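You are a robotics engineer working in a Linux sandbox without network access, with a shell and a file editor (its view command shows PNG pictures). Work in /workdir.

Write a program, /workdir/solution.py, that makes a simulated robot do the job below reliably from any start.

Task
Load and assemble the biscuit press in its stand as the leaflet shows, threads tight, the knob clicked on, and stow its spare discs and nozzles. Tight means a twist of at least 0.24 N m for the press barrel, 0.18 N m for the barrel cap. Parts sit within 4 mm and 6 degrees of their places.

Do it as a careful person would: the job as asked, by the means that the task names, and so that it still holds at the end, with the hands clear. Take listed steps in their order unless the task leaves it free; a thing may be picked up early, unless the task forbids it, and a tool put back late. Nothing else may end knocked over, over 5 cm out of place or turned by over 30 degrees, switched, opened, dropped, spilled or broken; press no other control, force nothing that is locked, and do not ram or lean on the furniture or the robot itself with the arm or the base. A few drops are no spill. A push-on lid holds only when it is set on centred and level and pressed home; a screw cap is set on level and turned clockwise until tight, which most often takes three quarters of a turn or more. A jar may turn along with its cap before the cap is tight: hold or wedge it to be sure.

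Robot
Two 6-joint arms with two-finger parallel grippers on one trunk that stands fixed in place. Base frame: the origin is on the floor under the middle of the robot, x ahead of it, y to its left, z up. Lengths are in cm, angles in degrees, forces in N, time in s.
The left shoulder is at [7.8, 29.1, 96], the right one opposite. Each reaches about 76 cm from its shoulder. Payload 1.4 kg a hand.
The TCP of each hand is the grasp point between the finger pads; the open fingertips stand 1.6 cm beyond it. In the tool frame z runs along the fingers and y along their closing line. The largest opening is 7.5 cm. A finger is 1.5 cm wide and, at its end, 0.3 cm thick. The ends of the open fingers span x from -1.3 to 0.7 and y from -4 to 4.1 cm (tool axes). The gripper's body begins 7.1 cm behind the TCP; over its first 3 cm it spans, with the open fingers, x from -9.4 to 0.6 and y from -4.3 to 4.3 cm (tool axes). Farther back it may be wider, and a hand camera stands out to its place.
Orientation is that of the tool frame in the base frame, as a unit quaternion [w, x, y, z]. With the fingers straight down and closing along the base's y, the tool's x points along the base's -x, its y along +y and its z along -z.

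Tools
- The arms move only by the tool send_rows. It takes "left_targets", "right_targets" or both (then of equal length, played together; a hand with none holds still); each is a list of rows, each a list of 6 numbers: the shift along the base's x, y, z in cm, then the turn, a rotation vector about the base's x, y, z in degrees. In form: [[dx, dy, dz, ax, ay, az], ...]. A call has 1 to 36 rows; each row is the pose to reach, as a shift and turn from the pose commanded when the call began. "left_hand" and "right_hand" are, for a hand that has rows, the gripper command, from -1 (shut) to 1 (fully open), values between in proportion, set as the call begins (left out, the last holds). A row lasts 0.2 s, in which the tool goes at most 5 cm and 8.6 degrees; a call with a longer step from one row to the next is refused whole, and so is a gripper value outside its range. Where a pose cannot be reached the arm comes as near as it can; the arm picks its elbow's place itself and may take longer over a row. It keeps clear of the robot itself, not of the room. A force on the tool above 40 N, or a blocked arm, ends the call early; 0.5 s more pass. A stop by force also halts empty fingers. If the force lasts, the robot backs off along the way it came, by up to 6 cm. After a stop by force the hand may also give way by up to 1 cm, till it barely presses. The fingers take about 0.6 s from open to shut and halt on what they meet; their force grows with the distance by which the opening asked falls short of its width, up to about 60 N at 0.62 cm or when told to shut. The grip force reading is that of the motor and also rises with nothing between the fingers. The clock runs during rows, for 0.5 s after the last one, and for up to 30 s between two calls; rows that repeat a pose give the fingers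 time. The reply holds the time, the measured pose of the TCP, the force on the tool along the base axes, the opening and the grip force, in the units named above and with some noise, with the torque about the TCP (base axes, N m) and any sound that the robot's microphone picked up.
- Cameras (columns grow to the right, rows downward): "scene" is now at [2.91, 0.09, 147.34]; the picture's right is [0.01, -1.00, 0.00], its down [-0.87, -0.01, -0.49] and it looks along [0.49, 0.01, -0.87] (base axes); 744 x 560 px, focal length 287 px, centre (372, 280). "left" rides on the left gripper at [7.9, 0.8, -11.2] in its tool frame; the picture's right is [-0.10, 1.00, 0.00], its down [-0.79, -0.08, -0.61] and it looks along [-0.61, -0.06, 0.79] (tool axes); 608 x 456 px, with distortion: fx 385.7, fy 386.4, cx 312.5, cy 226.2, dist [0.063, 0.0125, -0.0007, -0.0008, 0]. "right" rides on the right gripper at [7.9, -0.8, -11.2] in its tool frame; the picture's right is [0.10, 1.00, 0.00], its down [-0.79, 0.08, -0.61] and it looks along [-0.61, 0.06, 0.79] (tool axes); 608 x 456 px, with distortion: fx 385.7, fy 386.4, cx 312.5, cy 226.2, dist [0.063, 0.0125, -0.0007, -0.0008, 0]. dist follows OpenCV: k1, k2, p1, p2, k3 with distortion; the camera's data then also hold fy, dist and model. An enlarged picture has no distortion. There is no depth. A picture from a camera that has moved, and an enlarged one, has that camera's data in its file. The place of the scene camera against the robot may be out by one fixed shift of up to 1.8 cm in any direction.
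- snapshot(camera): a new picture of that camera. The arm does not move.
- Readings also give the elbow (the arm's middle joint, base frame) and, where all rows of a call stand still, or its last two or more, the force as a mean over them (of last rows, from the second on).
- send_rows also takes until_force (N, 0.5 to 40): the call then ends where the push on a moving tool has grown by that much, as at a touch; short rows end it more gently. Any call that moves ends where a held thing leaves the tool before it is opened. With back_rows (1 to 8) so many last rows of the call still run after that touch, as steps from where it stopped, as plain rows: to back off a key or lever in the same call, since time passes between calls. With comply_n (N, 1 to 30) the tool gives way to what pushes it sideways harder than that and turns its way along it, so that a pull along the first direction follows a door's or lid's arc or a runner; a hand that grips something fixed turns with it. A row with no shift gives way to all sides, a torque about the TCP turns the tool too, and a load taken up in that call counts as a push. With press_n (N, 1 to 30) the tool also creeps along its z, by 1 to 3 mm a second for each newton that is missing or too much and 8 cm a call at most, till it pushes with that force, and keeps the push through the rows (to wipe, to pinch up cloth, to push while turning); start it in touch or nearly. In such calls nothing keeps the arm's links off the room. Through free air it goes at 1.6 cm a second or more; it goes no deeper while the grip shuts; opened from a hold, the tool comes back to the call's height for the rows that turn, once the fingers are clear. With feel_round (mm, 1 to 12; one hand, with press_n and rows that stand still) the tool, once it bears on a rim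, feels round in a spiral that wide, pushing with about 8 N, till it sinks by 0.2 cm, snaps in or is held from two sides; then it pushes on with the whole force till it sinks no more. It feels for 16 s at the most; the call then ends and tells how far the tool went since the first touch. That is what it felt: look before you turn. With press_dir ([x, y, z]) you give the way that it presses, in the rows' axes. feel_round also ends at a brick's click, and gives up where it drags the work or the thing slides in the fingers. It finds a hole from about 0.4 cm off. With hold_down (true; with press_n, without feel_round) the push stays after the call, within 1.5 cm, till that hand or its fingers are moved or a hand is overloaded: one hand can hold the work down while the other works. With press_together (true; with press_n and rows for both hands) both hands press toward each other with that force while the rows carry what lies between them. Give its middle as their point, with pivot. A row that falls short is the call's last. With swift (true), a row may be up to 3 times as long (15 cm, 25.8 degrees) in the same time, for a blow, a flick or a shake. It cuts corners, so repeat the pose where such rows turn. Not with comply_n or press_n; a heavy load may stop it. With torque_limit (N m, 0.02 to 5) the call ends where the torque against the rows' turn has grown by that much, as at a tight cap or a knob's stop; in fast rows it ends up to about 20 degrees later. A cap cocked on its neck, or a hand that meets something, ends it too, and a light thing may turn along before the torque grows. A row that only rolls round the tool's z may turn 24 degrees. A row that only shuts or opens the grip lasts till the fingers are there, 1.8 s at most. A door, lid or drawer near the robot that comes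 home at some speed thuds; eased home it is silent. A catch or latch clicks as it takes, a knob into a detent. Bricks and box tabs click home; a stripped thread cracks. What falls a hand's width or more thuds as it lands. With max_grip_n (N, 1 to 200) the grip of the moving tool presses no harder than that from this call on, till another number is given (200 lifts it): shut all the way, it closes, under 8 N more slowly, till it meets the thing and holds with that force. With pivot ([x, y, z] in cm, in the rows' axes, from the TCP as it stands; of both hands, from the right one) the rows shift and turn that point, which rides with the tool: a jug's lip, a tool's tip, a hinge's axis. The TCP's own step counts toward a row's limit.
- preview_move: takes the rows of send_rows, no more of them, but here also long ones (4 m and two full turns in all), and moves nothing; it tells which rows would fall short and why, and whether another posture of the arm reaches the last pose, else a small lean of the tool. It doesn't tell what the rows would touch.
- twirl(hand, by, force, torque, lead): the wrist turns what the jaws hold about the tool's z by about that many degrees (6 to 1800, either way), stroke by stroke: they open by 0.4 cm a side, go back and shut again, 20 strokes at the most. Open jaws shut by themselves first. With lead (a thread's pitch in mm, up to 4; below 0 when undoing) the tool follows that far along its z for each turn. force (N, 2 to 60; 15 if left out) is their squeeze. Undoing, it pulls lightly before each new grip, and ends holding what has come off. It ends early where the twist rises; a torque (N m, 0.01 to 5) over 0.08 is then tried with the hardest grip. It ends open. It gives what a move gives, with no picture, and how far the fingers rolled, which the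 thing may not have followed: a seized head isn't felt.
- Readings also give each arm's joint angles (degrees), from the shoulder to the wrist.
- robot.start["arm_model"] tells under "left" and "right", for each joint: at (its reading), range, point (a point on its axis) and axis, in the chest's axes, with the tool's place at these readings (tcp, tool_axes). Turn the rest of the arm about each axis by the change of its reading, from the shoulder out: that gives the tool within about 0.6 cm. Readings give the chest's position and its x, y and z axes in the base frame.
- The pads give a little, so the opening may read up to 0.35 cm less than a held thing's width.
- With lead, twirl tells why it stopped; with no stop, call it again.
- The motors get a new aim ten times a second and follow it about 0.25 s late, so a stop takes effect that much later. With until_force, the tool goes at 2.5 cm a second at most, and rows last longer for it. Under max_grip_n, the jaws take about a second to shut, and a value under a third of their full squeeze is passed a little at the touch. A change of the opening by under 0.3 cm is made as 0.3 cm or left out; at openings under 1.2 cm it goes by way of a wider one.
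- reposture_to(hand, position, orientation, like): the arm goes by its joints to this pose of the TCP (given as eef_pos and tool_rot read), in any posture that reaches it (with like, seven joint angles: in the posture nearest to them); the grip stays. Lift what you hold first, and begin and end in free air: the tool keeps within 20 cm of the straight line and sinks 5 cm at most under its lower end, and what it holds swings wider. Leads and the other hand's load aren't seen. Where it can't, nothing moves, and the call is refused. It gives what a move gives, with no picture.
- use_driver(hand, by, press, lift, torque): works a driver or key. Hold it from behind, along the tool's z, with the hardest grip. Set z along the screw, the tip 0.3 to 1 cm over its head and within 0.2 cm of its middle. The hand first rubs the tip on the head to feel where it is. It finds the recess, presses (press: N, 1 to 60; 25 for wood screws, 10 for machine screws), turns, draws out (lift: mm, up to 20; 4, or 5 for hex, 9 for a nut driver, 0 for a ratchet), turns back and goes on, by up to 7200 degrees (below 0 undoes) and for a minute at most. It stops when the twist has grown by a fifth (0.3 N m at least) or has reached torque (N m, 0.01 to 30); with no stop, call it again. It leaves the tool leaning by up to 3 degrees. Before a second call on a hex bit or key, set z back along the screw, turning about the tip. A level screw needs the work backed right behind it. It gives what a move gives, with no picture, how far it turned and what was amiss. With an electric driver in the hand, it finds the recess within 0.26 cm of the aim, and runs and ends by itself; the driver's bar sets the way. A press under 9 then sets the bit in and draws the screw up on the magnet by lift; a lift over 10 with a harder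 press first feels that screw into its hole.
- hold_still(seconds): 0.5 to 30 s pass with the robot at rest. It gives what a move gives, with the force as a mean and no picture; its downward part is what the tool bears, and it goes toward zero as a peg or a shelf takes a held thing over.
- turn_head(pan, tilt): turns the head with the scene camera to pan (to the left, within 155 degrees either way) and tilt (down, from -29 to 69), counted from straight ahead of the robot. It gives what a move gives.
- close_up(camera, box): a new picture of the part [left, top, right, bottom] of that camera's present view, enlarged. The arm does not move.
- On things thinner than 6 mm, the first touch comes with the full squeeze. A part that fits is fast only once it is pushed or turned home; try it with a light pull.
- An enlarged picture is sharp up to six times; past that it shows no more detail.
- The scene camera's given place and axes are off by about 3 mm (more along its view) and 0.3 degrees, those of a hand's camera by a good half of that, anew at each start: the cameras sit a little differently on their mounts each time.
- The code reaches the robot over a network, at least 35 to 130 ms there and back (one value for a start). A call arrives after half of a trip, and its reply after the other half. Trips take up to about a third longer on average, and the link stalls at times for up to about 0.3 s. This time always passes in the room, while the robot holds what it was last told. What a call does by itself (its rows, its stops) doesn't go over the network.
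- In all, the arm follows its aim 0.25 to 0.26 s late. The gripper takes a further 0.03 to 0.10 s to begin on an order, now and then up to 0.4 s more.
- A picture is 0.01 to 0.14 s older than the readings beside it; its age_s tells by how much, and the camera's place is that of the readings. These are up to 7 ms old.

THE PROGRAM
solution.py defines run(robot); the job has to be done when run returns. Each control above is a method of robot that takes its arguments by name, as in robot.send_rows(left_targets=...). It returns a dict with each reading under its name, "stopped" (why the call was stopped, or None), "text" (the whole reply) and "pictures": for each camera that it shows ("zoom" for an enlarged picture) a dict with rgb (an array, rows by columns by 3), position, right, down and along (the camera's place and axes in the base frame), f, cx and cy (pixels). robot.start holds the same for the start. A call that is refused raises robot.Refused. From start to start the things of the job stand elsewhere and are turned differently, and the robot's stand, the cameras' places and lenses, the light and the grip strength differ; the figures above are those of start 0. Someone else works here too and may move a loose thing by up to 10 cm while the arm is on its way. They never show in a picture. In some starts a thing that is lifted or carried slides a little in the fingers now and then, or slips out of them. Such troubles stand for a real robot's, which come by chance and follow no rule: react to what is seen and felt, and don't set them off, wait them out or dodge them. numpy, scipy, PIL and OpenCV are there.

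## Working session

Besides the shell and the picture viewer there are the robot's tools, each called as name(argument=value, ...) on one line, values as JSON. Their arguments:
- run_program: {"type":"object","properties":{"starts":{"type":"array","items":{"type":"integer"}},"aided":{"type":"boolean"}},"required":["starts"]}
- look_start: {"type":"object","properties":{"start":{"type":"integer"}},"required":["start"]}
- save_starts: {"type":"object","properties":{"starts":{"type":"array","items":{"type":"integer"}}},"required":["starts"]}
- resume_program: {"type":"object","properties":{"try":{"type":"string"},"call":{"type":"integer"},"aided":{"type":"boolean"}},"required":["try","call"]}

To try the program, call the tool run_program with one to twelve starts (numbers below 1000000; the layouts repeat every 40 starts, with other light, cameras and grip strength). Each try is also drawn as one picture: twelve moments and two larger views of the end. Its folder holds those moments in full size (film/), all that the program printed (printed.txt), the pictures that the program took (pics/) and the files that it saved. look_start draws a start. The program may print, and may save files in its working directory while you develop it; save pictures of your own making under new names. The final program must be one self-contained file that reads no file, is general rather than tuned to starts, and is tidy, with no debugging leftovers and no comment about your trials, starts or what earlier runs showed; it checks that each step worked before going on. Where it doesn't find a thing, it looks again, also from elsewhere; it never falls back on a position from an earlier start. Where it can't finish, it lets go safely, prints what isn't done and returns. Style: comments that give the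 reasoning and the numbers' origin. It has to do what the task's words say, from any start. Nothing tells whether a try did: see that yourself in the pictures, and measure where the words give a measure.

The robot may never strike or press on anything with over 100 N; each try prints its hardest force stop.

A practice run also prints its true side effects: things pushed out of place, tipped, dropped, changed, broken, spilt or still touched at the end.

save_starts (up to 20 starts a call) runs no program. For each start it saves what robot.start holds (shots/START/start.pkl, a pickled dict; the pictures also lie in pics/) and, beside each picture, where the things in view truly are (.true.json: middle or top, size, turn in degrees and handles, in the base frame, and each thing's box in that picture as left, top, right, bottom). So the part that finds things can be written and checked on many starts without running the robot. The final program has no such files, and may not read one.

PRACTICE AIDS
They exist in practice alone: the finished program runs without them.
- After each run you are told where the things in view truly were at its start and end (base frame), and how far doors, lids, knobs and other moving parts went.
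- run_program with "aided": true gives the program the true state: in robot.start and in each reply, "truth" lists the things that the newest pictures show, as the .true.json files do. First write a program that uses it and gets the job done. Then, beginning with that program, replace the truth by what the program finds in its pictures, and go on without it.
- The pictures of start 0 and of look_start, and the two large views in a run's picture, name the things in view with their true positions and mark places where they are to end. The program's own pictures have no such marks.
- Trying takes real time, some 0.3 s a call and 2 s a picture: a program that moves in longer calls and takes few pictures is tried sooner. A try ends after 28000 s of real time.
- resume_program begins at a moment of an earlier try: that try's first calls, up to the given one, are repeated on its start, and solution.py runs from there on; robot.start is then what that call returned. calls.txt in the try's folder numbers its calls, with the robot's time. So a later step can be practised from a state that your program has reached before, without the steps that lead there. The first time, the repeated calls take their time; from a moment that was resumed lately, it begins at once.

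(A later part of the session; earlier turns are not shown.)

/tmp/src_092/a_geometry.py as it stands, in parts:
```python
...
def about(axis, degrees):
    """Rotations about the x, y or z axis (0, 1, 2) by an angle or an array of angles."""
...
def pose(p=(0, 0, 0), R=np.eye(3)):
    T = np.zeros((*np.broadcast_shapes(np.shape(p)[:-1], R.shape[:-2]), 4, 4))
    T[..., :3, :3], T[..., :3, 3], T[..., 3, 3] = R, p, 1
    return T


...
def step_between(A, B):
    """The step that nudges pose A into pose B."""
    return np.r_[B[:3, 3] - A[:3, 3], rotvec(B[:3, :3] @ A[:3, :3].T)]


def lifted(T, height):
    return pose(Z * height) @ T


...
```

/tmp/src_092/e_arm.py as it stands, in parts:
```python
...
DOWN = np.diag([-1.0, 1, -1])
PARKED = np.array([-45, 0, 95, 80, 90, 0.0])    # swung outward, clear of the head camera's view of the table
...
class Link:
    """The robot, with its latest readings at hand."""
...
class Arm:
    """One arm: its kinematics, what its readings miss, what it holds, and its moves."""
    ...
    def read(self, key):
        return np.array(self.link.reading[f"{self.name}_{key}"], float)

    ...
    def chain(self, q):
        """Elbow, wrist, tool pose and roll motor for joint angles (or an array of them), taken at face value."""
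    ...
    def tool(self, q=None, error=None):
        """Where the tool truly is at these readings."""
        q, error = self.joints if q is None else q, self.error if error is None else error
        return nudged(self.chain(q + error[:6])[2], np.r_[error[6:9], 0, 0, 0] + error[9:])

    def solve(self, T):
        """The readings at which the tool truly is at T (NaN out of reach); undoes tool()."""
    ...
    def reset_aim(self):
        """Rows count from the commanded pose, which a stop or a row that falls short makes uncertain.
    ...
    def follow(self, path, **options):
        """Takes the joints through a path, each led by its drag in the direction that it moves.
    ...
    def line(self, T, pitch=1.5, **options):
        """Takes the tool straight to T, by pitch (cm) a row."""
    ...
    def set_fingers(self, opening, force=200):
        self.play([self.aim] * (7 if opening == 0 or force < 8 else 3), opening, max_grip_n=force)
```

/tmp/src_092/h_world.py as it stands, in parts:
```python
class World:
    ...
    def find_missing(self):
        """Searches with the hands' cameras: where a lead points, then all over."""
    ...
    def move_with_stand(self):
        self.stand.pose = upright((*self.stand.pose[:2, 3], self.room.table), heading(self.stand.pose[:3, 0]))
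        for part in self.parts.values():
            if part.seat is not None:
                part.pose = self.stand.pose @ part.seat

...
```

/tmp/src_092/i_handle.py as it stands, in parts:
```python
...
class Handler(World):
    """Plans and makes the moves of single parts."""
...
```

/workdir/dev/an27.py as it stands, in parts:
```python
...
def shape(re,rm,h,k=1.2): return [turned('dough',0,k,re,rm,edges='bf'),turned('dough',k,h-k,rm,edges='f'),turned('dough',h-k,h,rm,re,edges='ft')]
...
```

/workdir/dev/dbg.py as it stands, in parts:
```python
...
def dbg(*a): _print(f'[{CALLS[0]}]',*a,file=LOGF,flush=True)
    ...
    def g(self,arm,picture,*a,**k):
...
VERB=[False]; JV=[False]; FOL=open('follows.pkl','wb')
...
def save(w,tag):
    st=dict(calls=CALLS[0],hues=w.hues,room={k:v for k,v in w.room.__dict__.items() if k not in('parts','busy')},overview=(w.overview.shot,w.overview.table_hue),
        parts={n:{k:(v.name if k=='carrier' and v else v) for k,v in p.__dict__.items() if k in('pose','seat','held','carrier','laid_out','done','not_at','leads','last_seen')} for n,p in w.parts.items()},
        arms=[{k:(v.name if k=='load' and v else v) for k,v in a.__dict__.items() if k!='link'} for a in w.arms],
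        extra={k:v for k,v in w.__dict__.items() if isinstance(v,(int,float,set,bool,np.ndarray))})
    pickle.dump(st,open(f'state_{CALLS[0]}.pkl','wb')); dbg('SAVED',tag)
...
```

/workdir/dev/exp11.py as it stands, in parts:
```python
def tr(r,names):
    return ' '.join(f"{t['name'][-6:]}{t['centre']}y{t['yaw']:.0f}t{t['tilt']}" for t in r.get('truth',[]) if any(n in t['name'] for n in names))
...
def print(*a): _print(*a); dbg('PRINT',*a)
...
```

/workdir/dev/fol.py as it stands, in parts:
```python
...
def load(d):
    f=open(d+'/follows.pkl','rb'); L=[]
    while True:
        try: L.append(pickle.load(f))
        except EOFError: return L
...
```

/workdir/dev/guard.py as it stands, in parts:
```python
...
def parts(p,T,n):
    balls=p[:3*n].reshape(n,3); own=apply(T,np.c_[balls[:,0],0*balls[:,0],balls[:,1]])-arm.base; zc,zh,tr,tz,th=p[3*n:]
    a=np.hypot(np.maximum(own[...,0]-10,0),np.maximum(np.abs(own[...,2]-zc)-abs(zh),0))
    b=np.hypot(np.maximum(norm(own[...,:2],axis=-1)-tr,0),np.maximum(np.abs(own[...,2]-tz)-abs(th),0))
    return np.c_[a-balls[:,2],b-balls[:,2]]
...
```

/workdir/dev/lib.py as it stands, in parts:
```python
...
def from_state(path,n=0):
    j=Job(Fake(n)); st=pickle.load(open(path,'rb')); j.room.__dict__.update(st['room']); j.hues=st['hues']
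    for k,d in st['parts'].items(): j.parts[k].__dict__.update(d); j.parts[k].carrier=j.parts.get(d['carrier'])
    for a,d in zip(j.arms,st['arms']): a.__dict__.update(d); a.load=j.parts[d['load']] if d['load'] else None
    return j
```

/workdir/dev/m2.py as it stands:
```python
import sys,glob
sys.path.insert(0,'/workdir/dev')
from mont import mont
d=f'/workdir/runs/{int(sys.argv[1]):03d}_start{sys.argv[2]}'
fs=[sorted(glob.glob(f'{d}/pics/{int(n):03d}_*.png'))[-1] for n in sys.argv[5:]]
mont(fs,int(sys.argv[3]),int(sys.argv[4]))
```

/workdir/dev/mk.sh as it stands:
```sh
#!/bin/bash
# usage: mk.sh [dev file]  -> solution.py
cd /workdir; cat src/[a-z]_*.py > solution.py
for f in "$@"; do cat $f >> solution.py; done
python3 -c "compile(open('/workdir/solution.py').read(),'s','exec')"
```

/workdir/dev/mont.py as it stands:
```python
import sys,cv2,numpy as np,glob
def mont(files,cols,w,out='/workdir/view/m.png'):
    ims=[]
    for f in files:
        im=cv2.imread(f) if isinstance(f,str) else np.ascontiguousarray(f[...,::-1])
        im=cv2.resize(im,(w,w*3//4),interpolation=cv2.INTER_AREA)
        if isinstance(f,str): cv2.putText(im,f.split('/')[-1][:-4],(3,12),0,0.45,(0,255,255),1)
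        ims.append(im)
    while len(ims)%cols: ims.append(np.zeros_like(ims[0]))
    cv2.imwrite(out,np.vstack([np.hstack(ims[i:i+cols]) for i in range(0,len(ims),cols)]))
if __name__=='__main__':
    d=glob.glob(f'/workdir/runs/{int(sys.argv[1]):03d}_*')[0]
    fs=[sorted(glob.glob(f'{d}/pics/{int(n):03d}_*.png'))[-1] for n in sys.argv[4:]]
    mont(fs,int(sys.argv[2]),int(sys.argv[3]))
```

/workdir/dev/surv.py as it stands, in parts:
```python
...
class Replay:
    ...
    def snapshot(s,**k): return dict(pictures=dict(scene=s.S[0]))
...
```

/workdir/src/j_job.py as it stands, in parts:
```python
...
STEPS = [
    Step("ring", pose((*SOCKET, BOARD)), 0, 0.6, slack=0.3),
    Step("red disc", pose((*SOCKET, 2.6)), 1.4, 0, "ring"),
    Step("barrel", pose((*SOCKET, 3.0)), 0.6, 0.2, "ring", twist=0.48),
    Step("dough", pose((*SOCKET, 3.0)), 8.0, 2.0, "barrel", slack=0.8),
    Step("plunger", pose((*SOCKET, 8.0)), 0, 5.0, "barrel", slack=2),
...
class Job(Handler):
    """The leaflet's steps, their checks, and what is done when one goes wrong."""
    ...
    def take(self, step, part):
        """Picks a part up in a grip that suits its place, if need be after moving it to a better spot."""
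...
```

```bash
cd /workdir; cat dev/quit.py; echo ------; cat dev/exp11.py | head -60; echo -----; cat dev/plans3.py; ls -d runs/*start19 runs/*start59 runs/*start139 runs/*start179 2>/dev/null; grep -n '"dough"' src/d_parts.py; python3 - <<'E'
import glob,json,numpy as np,os
np.set_printoptions(precision=2,suppress=True)
for f in sorted(glob.glob('runs/092_start50699/pics/*.json')):
    n=int(os.path.basename(f)[:3])
    if n>=380 and 'zoom' not in f:
        j=json.load(open(f)); s=1 if 'left' in f else -1
        C=np.array([j['right'],j['down'],j['along']]).T
        M=np.array([[-0.10*s,1,0],[-0.79,-0.08*s,-0.61],[-0.61,-0.06*s,0.79]]).T
        R=C@M.T; p=np.array(j['position'])-R@np.array([7.9,0.8*s,-11.2])
        if p[0]<22: print(os.path.basename(f),'tcp',p,'x',R[:,0],'z',R[:,2])
E
```

```text
# no long searches while developing
_sw=World.sweep; SW=[0]
def sw(self):
    SW[0]+=1
    if any(p.laid_out is None and p.carrier is None for p in self.missing()): raise RuntimeError('long search')
    return _sw(self)
World.sweep=sw
------
def tr(r,names):
    return ' '.join(f"{t['name'][-6:]}{t['centre']}y{t['yaw']:.0f}t{t['tilt']}" for t in r.get('truth',[]) if any(n in t['name'] for n in names))
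def wraplog(cls,name,verb=False,show=lambda r:r):
    f=getattr(cls,name)
    def g(self,*a,**k):
        old=VERB[0]; VERB[0]=verb or old; t=time.process_time()
        try: r=f(self,*a,**k)
        finally: VERB[0]=old
        dbg(name,show(r),f'{time.process_time()-t:.1f}s'); return r
    setattr(cls,name,g)
wraplog(Handler,'lower',True); wraplog(Job,'stroke'); wraplog(Job,'turning_range',show=lambda r:(r[0].name,angle(r[1][:3,2],-Z),r[2]))
wraplog(Job,'take',show=lambda r:(r[0].arm.name,round(r[0].cost,1),'tilt',angle((r[0].target@r[0].grip)[:3,2],-Z).round()))
_bd=Arm.bear_down
def bd(self,path,force,**k):
    r=_bd(self,path,force,**k); dbg('   bear',force,'z',self.tool()[2,3].round(2),'lag',(path[-1]-self.joints)[5].round(2),'F',self.read('contact_force'),'M',self.read('moment')); return r
Arm.bear_down=bd
def print(*a): _print(*a); dbg('PRINT',*a)
wraplog(World,'look_round',show=lambda r:{n[:6]:(p.middle.round().astype(int).tolist() if p.pose is not None else None) for n,p in W[0].parts.items() if p.seat is None}); wraplog(World,'find_missing',show=lambda r:[p.name for p in W[0].missing()]); wraplog(Job,'push_knob')
_co=Job.carry_out
def co(self,step):
    _co(self,step)
    dbg('DONE',step.name,f"t={self.link.reading['t']:.0f}",tr(self.link.reading,[step.name.split()[-1]])); save(self,step.name)
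Job.carry_out=co
_ss=Job.sight_seated
def ss(self,arm,picture,part):
    e=part.pose; del FITS[:]; r=_ss(self,arm,picture,part)
    if part.name in('dough','red disc'): cv2.imwrite(f'ov/{CALLS[0]:04d}.png',np.asarray(picture.shot['rgb'])[...,::-1])
    dbg('seated?',part.name,None if r is None else ((apply(r,Z*part.grip)-apply(e,Z*part.grip)),angle(e[:3,2],r[:3,2]).round(1)),np.array([f.score for f in FITS]) if FITS else ''); return r
Job.sight_seated=ss
_ga=Handler.gauge
def ga(self,arm):
    r=_ga(self,arm); dbg('gauge',arm.load.name,r[1],f'sc {TRK[0].score:.2f} load',(inv(self.stand.pose)@arm.load.pose)[:3,3],tr(self.link.reading,[arm.load.name.split()[-1]]+['end ring']*(arm.load.name=='barrel'))); return r
Handler.gauge=ga
wraplog(Arm,'support')
_sk=World.seek
def sk(self,part):
    if not part.leads: return
    L=np.array(part.leads); t=time.process_time(); _sk(self,part)
    dbg('SEEK',part.name,L.round().tolist(),'->',None if part.pose is None else (part.middle.round(1).tolist(),'tilt',round(part.tilt),'hd',round(heading(part.pose[:3,2]))),f'{time.process_time()-t:.0f}s',tr(self.link.reading,[part.name.split()[-1]])); save(self,'seek')
World.seek=sk
_sfa=search_fallen
def search_fallen(picture,part,room,bodies,place=None):
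    t=time.process_time(); fits=list(_sfa(picture,part,room,bodies,place)); best=sorted(fits,key=lambda f:-merit(f,part))[:3]
    dbg('  fallen',part.name,f'{time.process_time()-t:.0f}s',[(round(merit(f,part),2),round(f.score,2),apply(f.pose,Z*part.height/2).round(1).tolist(),round(angle(f.pose[:3,2],Z))) for f in best])
    k=f'ov/{CALLS[0]:04d}_f{len(glob.glob(f"ov/{CALLS[0]:04d}_f*.pk"))}'
    pickle.dump(dict(shot=picture.shot,hue=picture.table_hue,pose=picture.pose,part=part.name,place=place,truth=W[0].link.reading.get('truth'),room={k:v for k,v in room.__dict__.items() if k not in('parts','busy')},
        poses={n:p.pose for n,p in room.parts.items()},hand=[(b.solids[0].material,b.pose) for b in bodies if b.held],opening=[a.opening for a in W[0].arms]),open(k+'.pk','wb')) if not picture.shot['f']>500 or best else 0
    if best: cv2.imwrite(k+'.jpg',overlay(best[:1],1.5,crop=False)[...,::-1])
    return fits
_run=run; _Job=Job
def run(robot):
    global Job
    def make(robot):
        w=W[0]=begin(_Job,robot); w.survey=lambda:None; return w
    Job=make
    try: _run(robot)
    except Exception: dbg(traceback.format_exc())
    dbg('TIMES',{k:v.round().tolist() for k,v in TIMES.items()},'cpu',round(time.process_time()),'wall',round(time.time()-T0))
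    if W[0]:
        try:
-----
exec(open('/workdir/dev/lib.py').read())
import os,re
def latest(n):
    for d in sorted(glob.glob('/workdir/runs/0*_start*'),reverse=True):
        if int(d.split('start')[1])%40==n:
            st=sorted(glob.glob(d+'/state_*.pkl'),key=lambda f:int(f.split('_')[-1][:-4]))
            if st and int(st[0].split('_')[-1][:-4])<70: return st[0]
for n in map(int,sys.argv[1:]):
    f=latest(n)
    if not f: print(n,'none'); continue
    j=from_state(f,n); st=pickle.load(open(f,'rb')); out=[]
    j.room.clutter=np.full(Room.SHAPE,50.); chart_table(j.room,Picture(*st['overview']),j.room.bodies())
    for step in STEPS:
        p=j.parts[step.name]
        if p.pose is None: out.append('?'); continue
        got=[]
        def pick(part,g): got.append(f"{g.arm.name[0]}{g.cost:.0f}{'F' if g.width<.5 else 'R' if p.height<.5 else ''}({angle((part.pose@g.grip)[:3,2],-Z):.0f}"+(f",{angle((g.target@g.grip)[:3,2],-Z):.0f})" if p.height<.5 else ')')); part.carrier=None
        def set_down(arm,t): p.pose=t
        j.pick,j.set_down=pick,set_down
        try: j.take(step,p); out.append(step.name[:2]+':'+'+'.join(got))
        except Failure as e: out.append(f'{step.name[:4]}:FAIL')
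        p.seat=step.seat; j.move_with_stand()
        try:
            if step.twist: a,g,l=j.turning_range(p,p.pose); out.append(f'[{l:.0f}]')
            if step.click: j.share_out()
        except Failure as e: out.append('(FAIL)')
    print(n,f.split('/')[-2][:3],' '.join(out),flush=True)
runs/044_start19
runs/045_start19
runs/046_start19
runs/047_start19
runs/049_start19
runs/050_start19
45:    return [turned("dough", *section, sides=sides, edges=edges)
53:        solids.append(hull("dough", solid.corners @ M))
138:        Part("dough", dough_solids(), "dough", 3.5, [3.3], 0.8, 3.5, shut=2.7, squeeze=3.5, two_sided=True),
146:    parts["barrel"].laid_out, parts["dough"].laid_out = resting_poses(parts["barrel"])[1], pose(0.4 * Z)
149:        parts["dough" if name == "saucer" else name].carrier = parts["saucer" if name == "saucer" else "drying block"]
382_left.json tcp [18.3  -0.71 83.04] x [-0.98 -0.01  0.2 ] z [-0.19  0.   -0.98]
389_left.json tcp [18.54 -0.64 84.06] x [-0.99  0.03  0.17] z [-0.17 -0.   -0.98]
421_right.json tcp [20.7  -3.52 83.17] x [ 0.92 -0.27 -0.29] z [-0.27  0.09 -0.96]
423_right.json tcp [20.82 -3.34 83.13] x [ 0.93 -0.26 -0.28] z [-0.27  0.1  -0.96]
427_left.json tcp [17.91 -0.61 82.62] x [-0.98 -0.01  0.2 ] z [-0.2   0.02 -0.98]
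435_left.json tcp [18.48 -0.87 83.46] x [-0.99 -0.01  0.19] z [-0.19  0.   -0.98]
449_left.json tcp [17.93 -0.21 83.48] x [-0.98 -0.01  0.21] z [-0.21  0.03 -0.98]
454_left.json tcp [18.76  0.34 96.05] x [-0.97 -0.02  0.25] z [-0.25  0.11 -0.96]
482_right.json tcp [20.48 -2.68 84.53] x [ 0.93 -0.24 -0.29] z [-0.27  0.09 -0.95]
484_right.json tcp [20.57 -2.49 85.13] x [ 0.93 -0.25 -0.29] z [-0.27  0.11 -0.95]
490_right.json tcp [19.53 -1.83 81.26] x [-0.75  0.16  0.64] z [-0.59  0.27 -0.76]
521_right.json tcp [20.67 -3.15 83.25] x [ 0.92 -0.25 -0.3 ] z [-0.28  0.1  -0.95]
523_right.json tcp [20.73 -3.2  83.21] x [ 0.92 -0.26 -0.3 ] z [-0.29  0.1  -0.95]
528_left.json tcp [19.61 -0.48 83.93] x [-0.95  0.14  0.29] z [-0.28  0.08 -0.96]
561_right.json tcp [20.74 -2.72 84.86] x [ 0.93 -0.25 -0.29] z [-0.27  0.09 -0.96]
563_right.json tcp [20.79 -2.65 85.08] x [ 0.93 -0.25 -0.29] z [-0.27  0.1  -0.95]
567_left.json tcp [19.82 -2.18 84.62] x [-0.91  0.17  0.37] z [-0.35  0.13 -0.92]
572_left.json tcp [18.16 -0.86 81.89] x [-0.93  0.08  0.36] z [-0.35  0.1  -0.93]
576_left.json tcp [19.29 -1.36 86.08] x [-0.93  0.07  0.38] z [-0.37  0.11 -0.92]
586_left.json tcp [18.16 -0.84 83.45] x [-0.93  0.02  0.36] z [-0.36  0.09 -0.93]
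617_right.json tcp [20.71 -3.   83.2 ] x [ 0.93 -0.25 -0.29] z [-0.28  0.09 -0.95]
619_right.json tcp [20.79 -3.   83.18] x [ 0.92 -0.26 -0.29] z [-0.28  0.09 -0.95]
623_left.json tcp [17.69 -0.46 82.54] x [-0.98 -0.02  0.2 ] z [-0.19  0.02 -0.98]
631_left.json tcp [18.44 -0.8  83.6 ] x [-0.99 -0.02  0.19] z [-0.19  0.   -0.98]
663_right.json tcp [20.97 -3.09 83.29] x [ 0.93 -0.25 -0.29] z [-0.27  0.09 -0.96]
670_left.json tcp [17.99 -0.57 82.65] x [-0.98 -0.01  0.19] z [-0.19  0.03 -0.98]
676_left.json tcp [18.51 -0.92 83.32] x [-0.99  0.    0.18] z [-0.18 -0.   -0.98]
689_left.json tcp [17.88 -0.23 83.52] x [-0.98  0.    0.21] z [-0.21  0.03 -0.98]
693_left.json tcp [18.69  0.16 95.99] x [-0.97 -0.01  0.25] z [-0.25  0.1  -0.96]
720_right.json tcp [21.08 -3.06 83.35] x [ 0.93 -0.25 -0.29] z [-0.28  0.1  -0.95]
726_left.json tcp [17.96 -0.69 82.84] x [-0.98  0.    0.2 ] z [-0.19  0.03 -0.98]
732_left.json tcp [18.56 -0.85 83.6 ] x [-0.99 -0.01  0.18] z [-0.18  0.   -0.98]
763_right.json tcp [20.78 -3.12 83.34] x [ 0.93 -0.25 -0.3 ] z [-0.28  0.09 -0.95]
769_left.json tcp [17.89 -0.56 82.64] x [-0.98 -0.    0.19] z [-0.19  0.03 -0.98]
775_left.json tcp [18.56 -0.51 83.59] x [-0.98  0.03  0.21] z [-0.21 -0.   -0.97]
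788_left.json tcp [17.98  0.16 83.78] x [-0.97  0.01  0.24] z [-0.23  0.04 -0.97]
792_left.json tcp [18.66  1.4  94.97] x [-0.96 -0.01  0.29] z [-0.29  0.14 -0.95]
819_right.json tcp [21.   -3.01 83.37] x [ 0.93 -0.25 -0.3 ] z [-0.28  0.1  -0.95]
825_left.json tcp [17.82 -0.5  82.72] x [-0.98  0.    0.2 ] z [-0.2   0.03 -0.98]
831_left.json tcp [18.52 -0.73 83.66] x [-0.99 -0.    0.18] z [-0.18  0.01 -0.98]
844_left.json tcp [17.96 -0.02 83.75] x [-0.98 -0.    0.21] z [-0.21  0.04 -0.98]
848_left.json tcp [18.47  0.8  95.64] x [-0.97 -0.02  0.26] z [-0.26  0.13 -0.96]
```

```bash
cd /workdir; cat > dev/probe19.py <<'E'

np.set_printoptions(precision=2,suppress=True,linewidth=200)
def run(robot):
    open('/workdir/dev/resume.txt').read()
    link=Link(robot); L,R_=Arm(link,'left'),Arm(link,'right')
    R_.follow([PARKED])
    def T(x,y,z,tilt,yaw=0): return pose((x,y,z),about(1,tilt)@about(2,yaw)@DOWN)
    L.set_fingers(5.5)
    L.follow([L.solve(T(22,0,92,11))]); L.line(T(19.5,-0.6,88,11))
    print('at',L.tool()[:3,3],L.tool()[:3,2],L.joints)
    def prev(G):
        S=L.chain(L.aim)[2]; st=step_between(S,G)
        r=robot.preview_move(left_targets=[(st*k/12).tolist() for k in range(1,13)])
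        return r['text'].replace('\n',' | ')[:330]
    for x,z,t in ((17.4,79.5,11),(17.9,79.5,11),(18.4,79.5,11),(19,79.5,11),(17.4,79.5,22),(17.4,79.5,0),(17.4,79.5,35),(16.9,79.5,35)):
        G=T(x,-1,z,t); print(x,z,t,L.solve(G),prev(G))
    for z in (85,84,83,82,81):
        G=T(17.5+0.19*(z-79.5),-1,z,11); r=L.line(G)
        print('go',G[:3,3],'got',L.tool()[:3,3],'aim',L.chain(L.aim)[2][:3,3],L.read('contact_force'),[l[:200] for l in r['text'].split('\n') if not l.startswith(('left_','right_','chest','head','t:'))])
    robot.snapshot(camera='scene'); robot.snapshot(camera='left')
E
dev/mk.sh dev/probe19.py; cat dev/lib.py | head -60
```

```text
import glob,pickle,sys,time,json
for _f in sorted(glob.glob('/workdir/src/[a-z]_*.py')): exec(compile(open(_f).read(),_f,'exec'))
sys.path.insert(0,'/workdir/dev')
from mont import mont
np.set_printoptions(precision=2,suppress=True,linewidth=200)
exec(open('/workdir/dev/draw.py').read())
class Fake:
    def __init__(s,n): s.start=pickle.load(open(f'/workdir/shots/{n}/start.pkl','rb'))
def load_log(n): return pickle.load(open(glob.glob(f'/workdir/runs/{n:03d}_*')[0]+'/log.pkl','rb'))
def load_fit(path):
    d=pickle.load(open(path,'rb')); run=path.split('/ov/')[0]; n=int(path.split('/')[-1][:4])
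    fs=[f'{run}/ov/{n:04d}.png']
    shot=dict(d['shot'],rgb=cv2.imread(fs[0])[...,::-1].copy()); pic=Picture(shot,d['hue']); pic.pose=d['start'][0]
    def body(nm,T,held):
        b=Body(finger_solids(d['opening']),T) if nm=='hand' else make_parts()[nm]; b.pose=T; b.held=held; return b
    C=np.linalg.inv(d['prior'])
    return d,Fit(pic,body(d['name'],d['start'][1],d['held']),C[6:,6:],[body(*o) for o in d['others']],C[:6,:6])
def layout(n):
    T={}
    for c in ('scene','left','right'):
        for t in json.load(open(f'/workdir/shots/{n}/pics/000_{c}.true.json'))['things']:
            T[(t['name'],tuple(t['centre']))]=t
    return list(T.values())
def stand_of(n):
    t=[t for t in layout(n) if t['name']=='press stand']
    return upright((*t[0]['centre'][:2],73),t[0]['yaw']) if t else None
def from_state(path,n=0):
    j=Job(Fake(n)); st=pickle.load(open(path,'rb')); j.room.__dict__.update(st['room']); j.hues=st['hues']
    for k,d in st['parts'].items(): j.parts[k].__dict__.update(d); j.parts[k].carrier=j.parts.get(d['carrier'])
    for a,d in zip(j.arms,st['arms']): a.__dict__.update(d); a.load=j.parts[d['load']] if d['load'] else None
    return j
```

run_program(starts=[50699], aided=true)

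```text
start 50699: the program ran to its end; ended at 19 s after 19 calls; force stops 0; side effects: none; picture: runs/093_start50699/film.png
truly, at the start (base frame, cm): press stand middle [30.1, -0.8, 74.9], turned -93.0 degrees; six-sided end ring middle [20.1, 13.2, 73.8], turned 3.0 degrees; pattern disc middle [37.1, -16.3, 75.4], turned -91.0 degrees; pattern disc middle [39.0, -23.6, 76.4], turned -91.0 degrees; pattern disc middle [34.6, -23.5, 76.4], turned -91.0 degrees; chilled dough roll middle [17.4, -1.2, 75.9], turned 81.0 degrees; plunger middle [35.2, 14.2, 77.6], turned 5.0 degrees; piping nozzle middle [23.7, -27.6, 74.9], turned 96.0 degrees; piping nozzle middle [19.1, -19.5, 74.9], turned 81.0 degrees; press barrel middle [39.1, 23.8, 75.3], turned -81.0 degrees; barrel cap middle [28.0, 27.2, 73.7], turned -177.0 degrees; plunger knob middle [18.0, 24.6, 74.4], turned -145.0 degrees; drying block middle [37.0, -20.1, 74.4], turned -91.0 degrees; leaflet middle [53.5, -1.1, 86.3], turned -90.0 degrees; saucer middle [17.4, -1.2, 73.6], turned 81.0 degrees; tub lid middle [36.0, 54.5, 74.7], turned -90.0 degrees
truly, at the end (base frame, cm): press stand middle [30.1, -0.8, 74.9], turned -93.0 degrees; six-sided end ring middle [20.1, 13.2, 73.8], turned 3.0 degrees; pattern disc middle [37.1, -16.3, 75.4], turned -91.0 degrees; pattern disc middle [39.0, -23.6, 76.4], turned -91.0 degrees; pattern disc middle [34.6, -23.5, 76.4], turned -91.0 degrees; chilled dough roll middle [17.4, -1.2, 75.9], turned 81.0 degrees; plunger middle [35.2, 14.2, 77.6], turned 5.0 degrees; piping nozzle middle [23.7, -27.6, 74.9], turned 96.0 degrees; piping nozzle middle [19.1, -19.5, 74.9], turned 81.0 degrees; press barrel middle [39.1, 23.8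, 75.3], turned -81.0 degrees; plunger knob middle [18.0, 24.6, 74.4], turned -145.0 degrees; saucer middle [17.4, -1.2, 73.6], turned 81.0 degrees; drying block middle [37.0, -20.1, 74.4], turned -91.0 degrees; leaflet middle [53.5, -1.1, 86.3], turned -90.0 degrees
at [19.6  -0.59 87.94] [-0.19  0.   -0.98] [55.4 27.9 95.7 63.  81.  55.3]
17.4 79.5 11 [ 58.64  34.73 106.49  44.56  80.62  58.16] every row is in reach
17.9 79.5 11 [ 57.97  35.21 105.65  45.03  80.69  57.49] every row is in reach
18.4 79.5 11 [ 57.31  35.7  104.8   45.5   80.76  56.82] every row is in reach
19 79.5 11 [ 56.53  36.3  103.74  46.08  80.84  56.04] every row is in reach
17.4 79.5 22 [54.99 41.45 99.65 51.95 72.13 52.93] every row is in reach
17.4 79.5 0 [ 62.99  29.26 112.4   38.35  90.    62.99] every row is in reach
17.4 79.5 35 [51.63 50.77 90.33 62.39 63.28 45.97] left hand would fall short: row 11, 12 (row 11: the arm would meet the robot's body; short by 0.7 cm and 2.0 degrees; another posture of the arm reaches the last pose)
16.9 79.5 35 [52.2  50.15 91.54 61.53 63.05 46.56] left hand would fall short: row 9, 10, 11, 12 (row 9: the arm would meet the robot's body; short by 0.4 cm and 1.0 degrees; no clear posture reaches the last pose from here)
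go [18.55 -1.   85.  ] got [18.54 -0.81 84.9 ] aim [18.7  -1.17 85.21] [-0.4  0.8  0. ] ["left joints allow a turn about the tool's z of: [20.0, -20.0]"]
go [18.36 -1.   84.  ] got [18.42 -0.97 84.  ] aim [18.5  -1.24 84.24] [ 0.6  0.2 -0.4] ["left joints allow a turn about the tool's z of: [20.0, -20.0]"]
go [18.16 -1.   83.  ] got [18.08 -0.96 82.96] aim [18.3  -1.26 83.24] [-0.4  0.7 -1. ] ["left joints allow a turn about the tool's z of: [10.0, -10.0]"]
go [17.98 -1.   82.  ] got [18.08 -1.09 82.03] aim [18.14 -1.28 82.24] [ 0.  -1.1 -0.7] ["left joints allow a turn about the tool's z of: [10.0, -10.0]"]
go [17.79 -1.   81.  ] got [17.79 -1.09 80.97] aim [17.93 -1.26 81.23] [-0.4  1.3  0.1] ["left joints allow a turn about the tool's z of: [10.0, -10.0]"]
```

```bash
cd /workdir; cp /tmp/solution_092.py solution.py; python3 dev/m2.py 92 50699 3 520 435 449 586 487 490 572; python3 - <<'E'
import cv2,glob
fs=sorted(glob.glob('/workdir/runs/093_start50699/pics/*.png')); print(fs)
a=cv2.imread(fs[-2]); b=cv2.imread(fs[-1])
import numpy as np
a=cv2.resize(a[200:460,230:520],None,fx=2.6,fy=2.6); b=cv2.resize(b,(int(608*a.shape[0]/456),a.shape[0]))
cv2.imwrite('/workdir/view/p.png',np.hstack([a,b]))
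E
```

```text
['/workdir/runs/093_start50699/pics/000_left.png', '/workdir/runs/093_start50699/pics/000_right.png', '/workdir/runs/093_start50699/pics/000_scene.png', '/workdir/runs/093_start50699/pics/020_scene.png', '/workdir/runs/093_start50699/pics/021_left.png']
```

View /workdir/view/m.png

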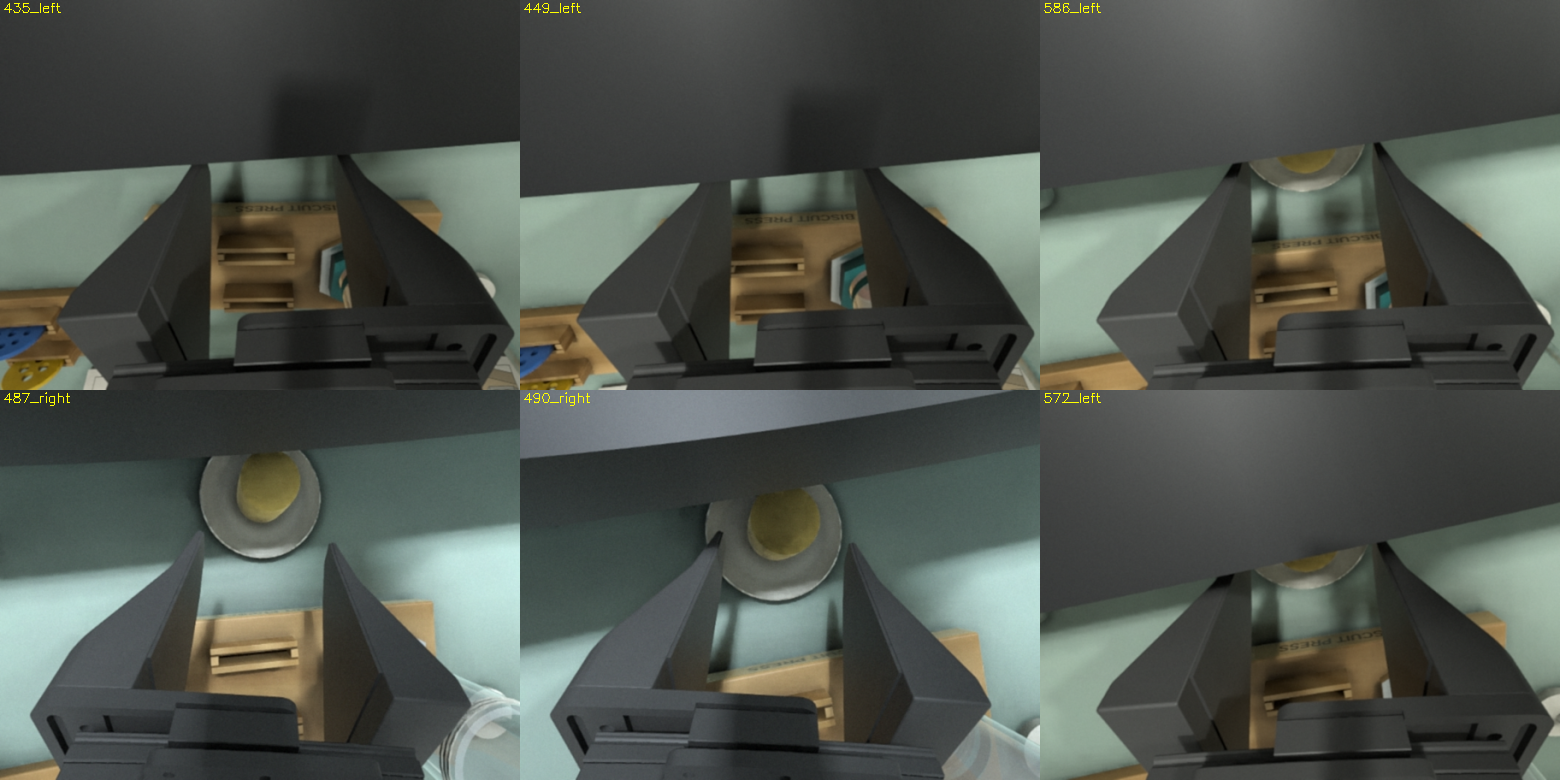

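View /workdir/view/p.png

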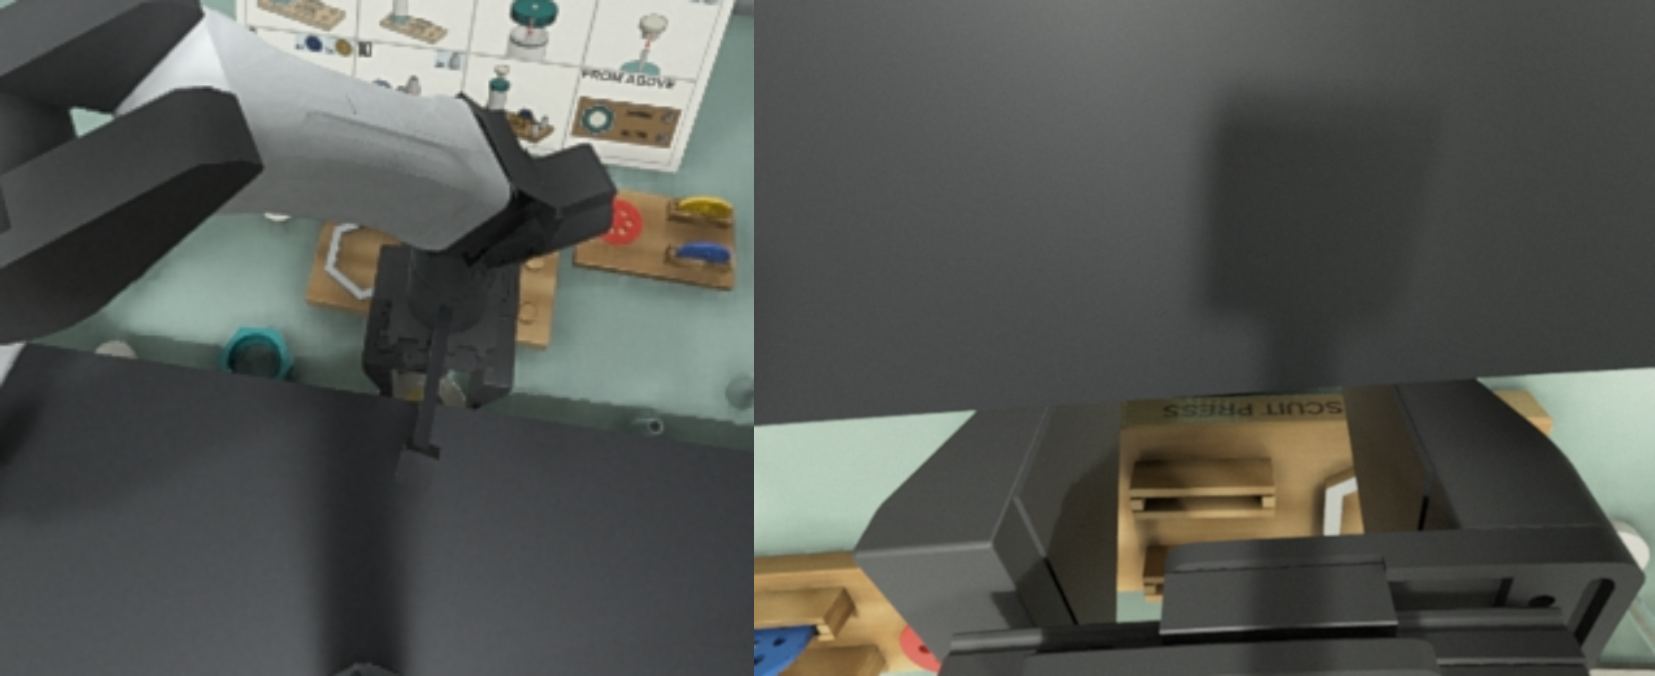

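```bash
cd /workdir; cat > dev/exp19.py <<'E'

_call2=Link.call
def call2(self,control,**k):
    t=self.reading['t']; r=_call2(self,control,**k)
    x=[l[:260] for l in r['text'].split('\n') if not l.startswith(('left_','right_','chest','head','t:')) and 'allow a turn' not in l]
    if control=='send_rows' and x: dbg('REPLY',len(k.get('left_targets',k.get('right_targets'))),f"{r['t']-t:.1f}s",x)
    return r
Link.call=call2
_begin=begin
def begin(cls,robot):
    w=_begin(cls,robot)
    for s in STEPS[:3]:
        p=w.parts[s.name]; p.seat,p.done,p.carrier=s.seat,True,None
    w.move_with_stand()
    return w
def co2(self,step):
    part=self.parts['dough']
    grasp,turn=self.take(step,part); dbg('TAKEN',tr(self.link.reading,['dough']))
    raise RuntimeError('taken')
Job.carry_out=co2
def rec(self,step): raise RuntimeError('no recovery')
Job.recover=rec
VERB[0]=True
E
dev/mk.sh dev/dbg.py dev/exp11.py dev/quit.py dev/exp19.py
```

```text
(no output)
```

run_program(starts=[50699], aided=true)

```text
start 50699: the program ran to its end; ended at 65 s after 24 calls; force stops 0; side effects: none; picture: runs/094_start50699/film.png
truly, at the start (base frame, cm): press stand middle [30.1, -0.8, 74.9], turned -93.0 degrees; six-sided end ring middle [20.1, 13.2, 73.8], turned 3.0 degrees; pattern disc middle [37.1, -16.3, 75.4], turned -91.0 degrees; pattern disc middle [39.0, -23.6, 76.4], turned -91.0 degrees; pattern disc middle [34.6, -23.5, 76.4], turned -91.0 degrees; chilled dough roll middle [17.4, -1.2, 75.9], turned 81.0 degrees; plunger middle [35.2, 14.2, 77.6], turned 5.0 degrees; piping nozzle middle [23.7, -27.6, 74.9], turned 96.0 degrees; piping nozzle middle [19.1, -19.5, 74.9], turned 81.0 degrees; press barrel middle [39.1, 23.8, 75.3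], turned -81.0 degrees; barrel cap middle [28.0, 27.2, 73.7], turned -177.0 degrees; plunger knob middle [18.0, 24.6, 74.4], turned -145.0 degrees; drying block middle [37.0, -20.1, 74.4], turned -91.0 degrees; leaflet middle [53.5, -1.1, 86.3], turned -90.0 degrees; saucer middle [17.4, -1.2, 73.6], turned 81.0 degrees; tub lid middle [36.0, 54.5, 74.7], turned -90.0 degrees
truly, at the end (base frame, cm): press stand middle [30.1, -0.8, 74.9], turned -93.0 degrees; six-sided end ring middle [20.1, 13.2, 73.8], turned 3.0 degrees; pattern disc middle [37.1, -16.3, 75.4], turned -91.0 degrees; pattern disc middle [39.0, -23.6, 76.4], turned -91.0 degrees; pattern disc middle [34.6, -23.5, 76.4], turned -91.0 degrees; chilled dough roll middle [17.4, -1.2, 75.9], turned 81.0 degrees; plunger middle [35.2, 14.2, 77.6], turned 5.0 degrees; piping nozzle middle [23.7, -27.6, 74.9], turned 96.0 degrees; piping nozzle middle [19.1, -19.5, 74.9], turned 81.0 degrees; press barrel middle [39.1, 23.8, 75.3], turned -81.0 degrees; barrel cap middle [28.0, 27.2, 73.7], turned -177.0 degrees; plunger knob middle [18.0, 24.6, 74.4], turned -145.0 degrees; pineapple biscuit middle [23.2, 48.6, 74.5], turned 170.0 degrees; pineapple biscuit middle [23.2, 54.5, 74.5], turned 130.0 degrees; pineapple biscuit middle [17.4, 54.5, 74.5], turned -110.0 degrees; biscuit sheet middle [20.3, 54.5, 73.4], turned -90.0 degrees
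Stopped early: 'NoneType' object is not subscriptable.
Not done: dough, plunger, cap, knob, blue disc, yellow disc, first nozzle, second nozzle.
```

```bash
cd /workdir; cp /tmp/solution_092.py solution.py; ls runs/094_start50699 | tr '\n' ' '; awk '/SAVED survey/{f=1} f' runs/094_start50699/dbg.txt | cut -c1-330 | head -90
```

```text
calls.txt dbg.txt end.png film film.png follows.pkl ov pics printed.txt solution.py state_19.pkl [19] SAVED survey
[19] PRINT Stopped early: 'NoneType' object is not subscriptable.
[22]    follow at [ 22.28 -47.26 101.05] miss [ 0.1   0.2  -0.29  0.72 -0.02 -0.15] F [0.1 0.1 0.9]
[22] PRINT Not done: dough, plunger, cap, knob, blue disc, yellow disc, first nozzle, second nozzle.
[22] TIMES {'reposture_to': [2.0, 1.0], 'send_rows': [10.0, 25.0], 'turn_head': [1.0, 1.0], 'snapshot': [5.0, 4.0], 'close_up': [4.0, 2.0]} cpu 22 wall 56
```

```bash
cd /workdir; sed -i "s/    part=self.parts\['dough'\]/    part=self.parts['dough']; self.find_missing(); save(self,'found')/" dev/exp19.py; echo "094_start50699/state_19.pkl" > dev/resume.txt; sed -n 15,24p runs/094_start50699/calls.txt; dev/mk.sh dev/dbg.py dev/exp11.py dev/exp19.py
```

```text
15 46.5 s send_rows
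16 52.1 s send_rows
17 52.3 s snapshot
18 57.2 s send_rows
19 57.3 s snapshot
20 58.9 s send_rows
21 60.3 s send_rows
22 64.5 s send_rows
23 64.6 s snapshot
24 64.7 s close_up
```

resume_program(try="094_start50699", call=19, aided=true)

```text
start 50699: the program ran to its end; ended at 196 s after 56 calls; force stops 0; side effects: none; picture: runs/095_start50699/film.png
truly, at the start (base frame, cm): press stand middle [30.1, -0.8, 74.9], turned -93.0 degrees; six-sided end ring middle [20.1, 13.2, 73.8], turned 3.0 degrees; pattern disc middle [37.1, -16.3, 75.4], turned -91.0 degrees; pattern disc middle [39.0, -23.6, 76.4], turned -91.0 degrees; pattern disc middle [34.6, -23.5, 76.4], turned -91.0 degrees; chilled dough roll middle [17.4, -1.2, 75.9], turned 81.0 degrees; plunger middle [35.2, 14.2, 77.6], turned 5.0 degrees; piping nozzle middle [23.7, -27.6, 74.9], turned 96.0 degrees; piping nozzle middle [19.1, -19.5, 74.9], turned 81.0 degrees; press barrel middle [39.1, 23.8, 75.3], turned -81.0 degrees; barrel cap middle [28.0, 27.2, 73.7], turned -177.0 degrees; plunger knob middle [18.0, 24.6, 74.4], turned -145.0 degrees; drying block middle [37.0, -20.1, 74.4], turned -91.0 degrees; leaflet middle [53.5, -1.1, 86.3], turned -90.0 degrees; saucer middle [17.4, -1.2, 73.6], turned 81.0 degrees; tub lid middle [36.0, 54.5, 74.7], turned -90.0 degrees
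truly, at the end (base frame, cm): press stand middle [30.1, -0.8, 74.9], turned -93.0 degrees; six-sided end ring middle [20.1, 13.2, 73.8], turned 3.0 degrees; pattern disc middle [37.1, -16.3, 75.4], turned -91.0 degrees; pattern disc middle [39.0, -23.6, 76.4], turned -91.0 degrees; pattern disc middle [34.6, -23.5, 76.4], turned -91.0 degrees; chilled dough roll middle [17.4, -1.2, 75.9], turned 81.0 degrees; plunger middle [35.2, 14.2, 77.6], turned 5.0 degrees; piping nozzle middle [23.7, -27.6, 74.9], turned 96.0 degrees; piping nozzle middle [19.1, -19.5, 74.9], turned 81.0 degrees; press barrel middle [39.1, 23.8, 75.3], turned -81.0 degrees; barrel cap middle [28.0, 27.2, 73.7], turned -177.0 degrees; plunger knob middle [18.0, 24.6, 74.4], turned -145.0 degrees; pineapple biscuit middle [23.2, 48.6, 74.5], turned 170.0 degrees; pineapple biscuit middle [23.2, 54.5, 74.5], turned 130.0 degrees; pineapple biscuit middle [17.4, 54.5, 74.5], turned -110.0 degrees; biscuit sheet middle [20.3, 54.5, 73.4], turned -90.0 degrees
Stopped early: 'NoneType' object is not subscriptable.
Not done: dough, plunger, cap, knob, blue disc, yellow disc, first nozzle, second nozzle.
```

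```bash
cd /workdir; cp /tmp/solution_092.py solution.py; d=$(ls -d runs/095*); ls $d | tr '\n' ' '; awk '/SAVED found/{f=1} f' $d/dbg.txt | cut -c1-330 | head -90
```

```text
calls.txt dbg.txt end.png film film.png follows.pkl ov pics printed.txt solution.py state_70.pkl [70] SAVED found
[70] PRINT Stopped early: 'NoneType' object is not subscriptable.
[73]    follow at [ 22.72  47.43 100.72] miss [-0.07  0.14 -0.1   0.42 -0.15  0.23] F [ 0.5 -0.2 -0.1]
[73] PRINT Not done: dough, plunger, cap, knob, blue disc, yellow disc, first nozzle, second nozzle.
[73] TIMES {'send_rows': [33.0, 64.0], 'snapshot': [21.0, 19.0]} cpu 6 wall 110
```

```bash
cd /workdir; cut -c1-300 runs/095_start50699/dbg.txt | grep -v follow | head -20; head -3 runs/094_start50699/dbg.txt | cut -c1-200;  grep -n "'ring'" runs/094_start50699/dbg.txt | cut -c1-700; python3 - <<'E'
exec(open('/workdir/dev/lib.py').read())
j=from_state('/workdir/runs/095_start50699/state_70.pkl',19)
for n,p in j.parts.items(): print(n,None if p.pose is None else p.middle, p.seat is not None)
for a in j.arms: print(a.name,a.error)
E
sed -n 85,136p src/h_world.py; sed -n 192,208p src/h_world.py
```

```text
[70] find_missing ['dough'] 5.3s
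[70] SAVED found
[70] PRINT Stopped early: 'NoneType' object is not subscriptable.
[73] PRINT Not done: dough, plunger, cap, knob, blue disc, yellow disc, first nozzle, second nozzle.
[73] TIMES {'send_rows': [33.0, 64.0], 'snapshot': [21.0, 19.0]} cpu 6 wall 110
[2]    follow at [ 23.25  47.71 100.59] miss [ 0.26 -0.15 -0.27 -1.13  0.14 -0.27] F [-0.2 -0.7 -0.9]
[4]    follow at [ 23.35 -47.54 100.55] miss [ 0.16  0.01 -0.24  0.76  0.09  0.34] F [-1.7 -1.2 -0.8]
[11]    follow at [33.06  2.46 89.08] miss [ 0.35  0.28  0.27  0.47 -0.91 -0.1 ] F [-1.6  0.7 -0.3]
16:[19] {'stand': [29.0, -0.6, 75.5], 'drying block': [36.0, -20.0, 75.0], 'saucer': None, 'ring': None, 'cap': [26.9, 27.4, 74.3], 'barrel': [38.0, 24.1, 75.8], 'dough': None, 'plunger': [34.2, 14.3, 78.2], 'knob': None, 'red disc': [36.0, -16.2, 76.0], 'blue disc': [33.5, -23.4, 76.9], 'yellow disc': [37.9, -23.5, 76.9], 'first nozzle': [22.6, -27.5, 75.5], 'second nozzle': [18.1, -19.4, 75.5]}
stand [29.03 -0.63 75.49] False
drying block [ 35.97 -19.97  74.96] False
saucer None False
ring [29.3   5.17 76.59] True
cap [26.87 27.41 74.34] False
barrel [29.3   5.17 81.59] True
dough None False
plunger [34.21 14.35 78.19] False
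knob [17.01 24.29 75.04] False
red disc [29.3   5.17 76.39] True
blue disc [ 33.55 -23.41  76.94] False
yellow disc [ 37.93 -23.49  76.93] False
first nozzle [ 22.61 -27.47  75.49] False
second nozzle [ 18.09 -19.42  75.49] False
left [ 1.41 -1.44  0.19 -0.54  1.89  2.05 -1.01  0.09 -0.18 -0.01  0.04  0.01 -0.08 -0.37  0.06]
right [ 0.91 -0.84  0.32  0.69  2.4   0.99 -0.59  0.37  0.12  0.   -0.02  0.08 -0.3  -0.57  0.  ]
    def survey(self):
        """Finds the table and the parts with the head camera, the arms swung out of its way; then calibrates the arms."""
        room = self.room
        for arm in self.arms:
            arm.reset_aim()
            arm.follow(np.linspace(arm.joints, PARKED, 4)[1:])
        self.link.call("turn_head", pan=0, tilt=58)
        self.overview, room.table = self.picture("scene"), USUAL_TABLE
        chart_table(room, self.overview, [])
        tiles = self.tiles()
        fit, lean = self.find_stand(tiles)
        fit = Fit(fit.picture, self.stand, spread(3, (lean, lean, 3)), fit.others).refine()
        self.stand.pose, room.table = upright(fit.pose[:3, 3], heading(fit.pose[:3, 0])), fit.pose[2, 3]
        self.spot_missing(tiles)
        chart_table(room, self.overview, room.bodies())
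        for arm in self.arms:
            self.calibrate(arm)

    def find_stand(self, tiles):
        """A fit of the stand, by the head camera or else by a hand's, and by how many degrees that camera may be off level."""
        fit = self.spot(tiles, self.stand)
        if fit:
            return fit, 0.2
        for picture, hand in self.sweep():
            fit = self.accept(self.stand, [Fit(picture, Body(self.stand.solids, rough.pose), spread(2, 3), [hand]).refine()
                                           for rough in search(picture, self.stand, self.room, [hand])])
            if fit:
                return fit, 3
        raise Failure("the stand is not in sight")

    def look_round(self):
        """Checks with the head camera where the loose things are, and searches for those that are gone."""
        for arm in self.arms:
            self.park(arm)
        tiles = self.tiles()
        for part in self.room.bodies():
            if part.pose is None or part.seat is not None or part.name == "saucer" or part.carrier is self.parts["drying block"]:
                continue
            part.last_seen = part.middle
            if part.laid_out is None:       # it may lie any way, which takes a close look to tell
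                part.leads, part.pose, part.ghost = part.leads + [part.middle], None, Body(part.solids, part.pose)
            elif part.pose[0, 3] > PLATE_EDGE + 7:      # the plate hides what is nearer
                others = self.room.bodies(part)
                self.accept(part, [Fit(tile, part, lying(0.7, 5), neighbours(tile, part, others)).slide(1.0).refine()
                                   for tile in tiles])
            elif part.not_at and norm(part.middle - part.not_at[-1]) < 1:
                part.pose = None
        self.spot_missing(tiles)
        if self.stand.pose is None:
            self.find_stand([])
        self.move_with_stand()

    def find_missing(self):
        """Searches with the hands' cameras: where a lead points, then all over."""
        for part in self.parts.values():
            self.seek(part)
        for picture, hand in self.sweep() if self.missing() else ():
            self.spot_missing([picture], [hand])
            for part in self.parts.values():
                self.seek(part)
            if not self.missing():
                break
        self.glimpses = []
        for part in self.missing():
            if part.period != 360 and part.laid_out is not None:      # perhaps it has fallen over
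                part.laid_out, part.carrier, part.leads = None, None, [] if part.last_seen is None else [part.last_seen]
                self.seek(part)

    # -- free moves --
```

```bash
cd /workdir; python3 - <<'E'
s=open('dev/exp19.py').read()
s=s.replace("self.find_missing(); save(self,'found')","self.parts['saucer'].pose=pose((16.33,-1.03,self.room.table)); part.pose=lifted(self.parts['saucer'].pose,0.4); part.carrier=self.parts['saucer']")
s=s.replace("    grasp,turn=self.take","    [a.reset_aim() for a in self.arms]\n    grasp,turn=self.take")
s+='''
_pick=Handler.pick
def pk(self,part,g):
    T=part.pose@g.grip; dbg('PICK',g.arm.name,round(g.cost,1),'tool',T[:3,3],'x',T[:3,0],'z',T[:3,2],'read',g.arm.chain(g.arm.solve(T))[2][:3,3]); return _pick(self,part,g)
Handler.pick=pk
'''
open('dev/exp19.py','w').write(s)
E
dev/mk.sh dev/dbg.py dev/exp11.py dev/exp19.py
```

```text
(no output)
```

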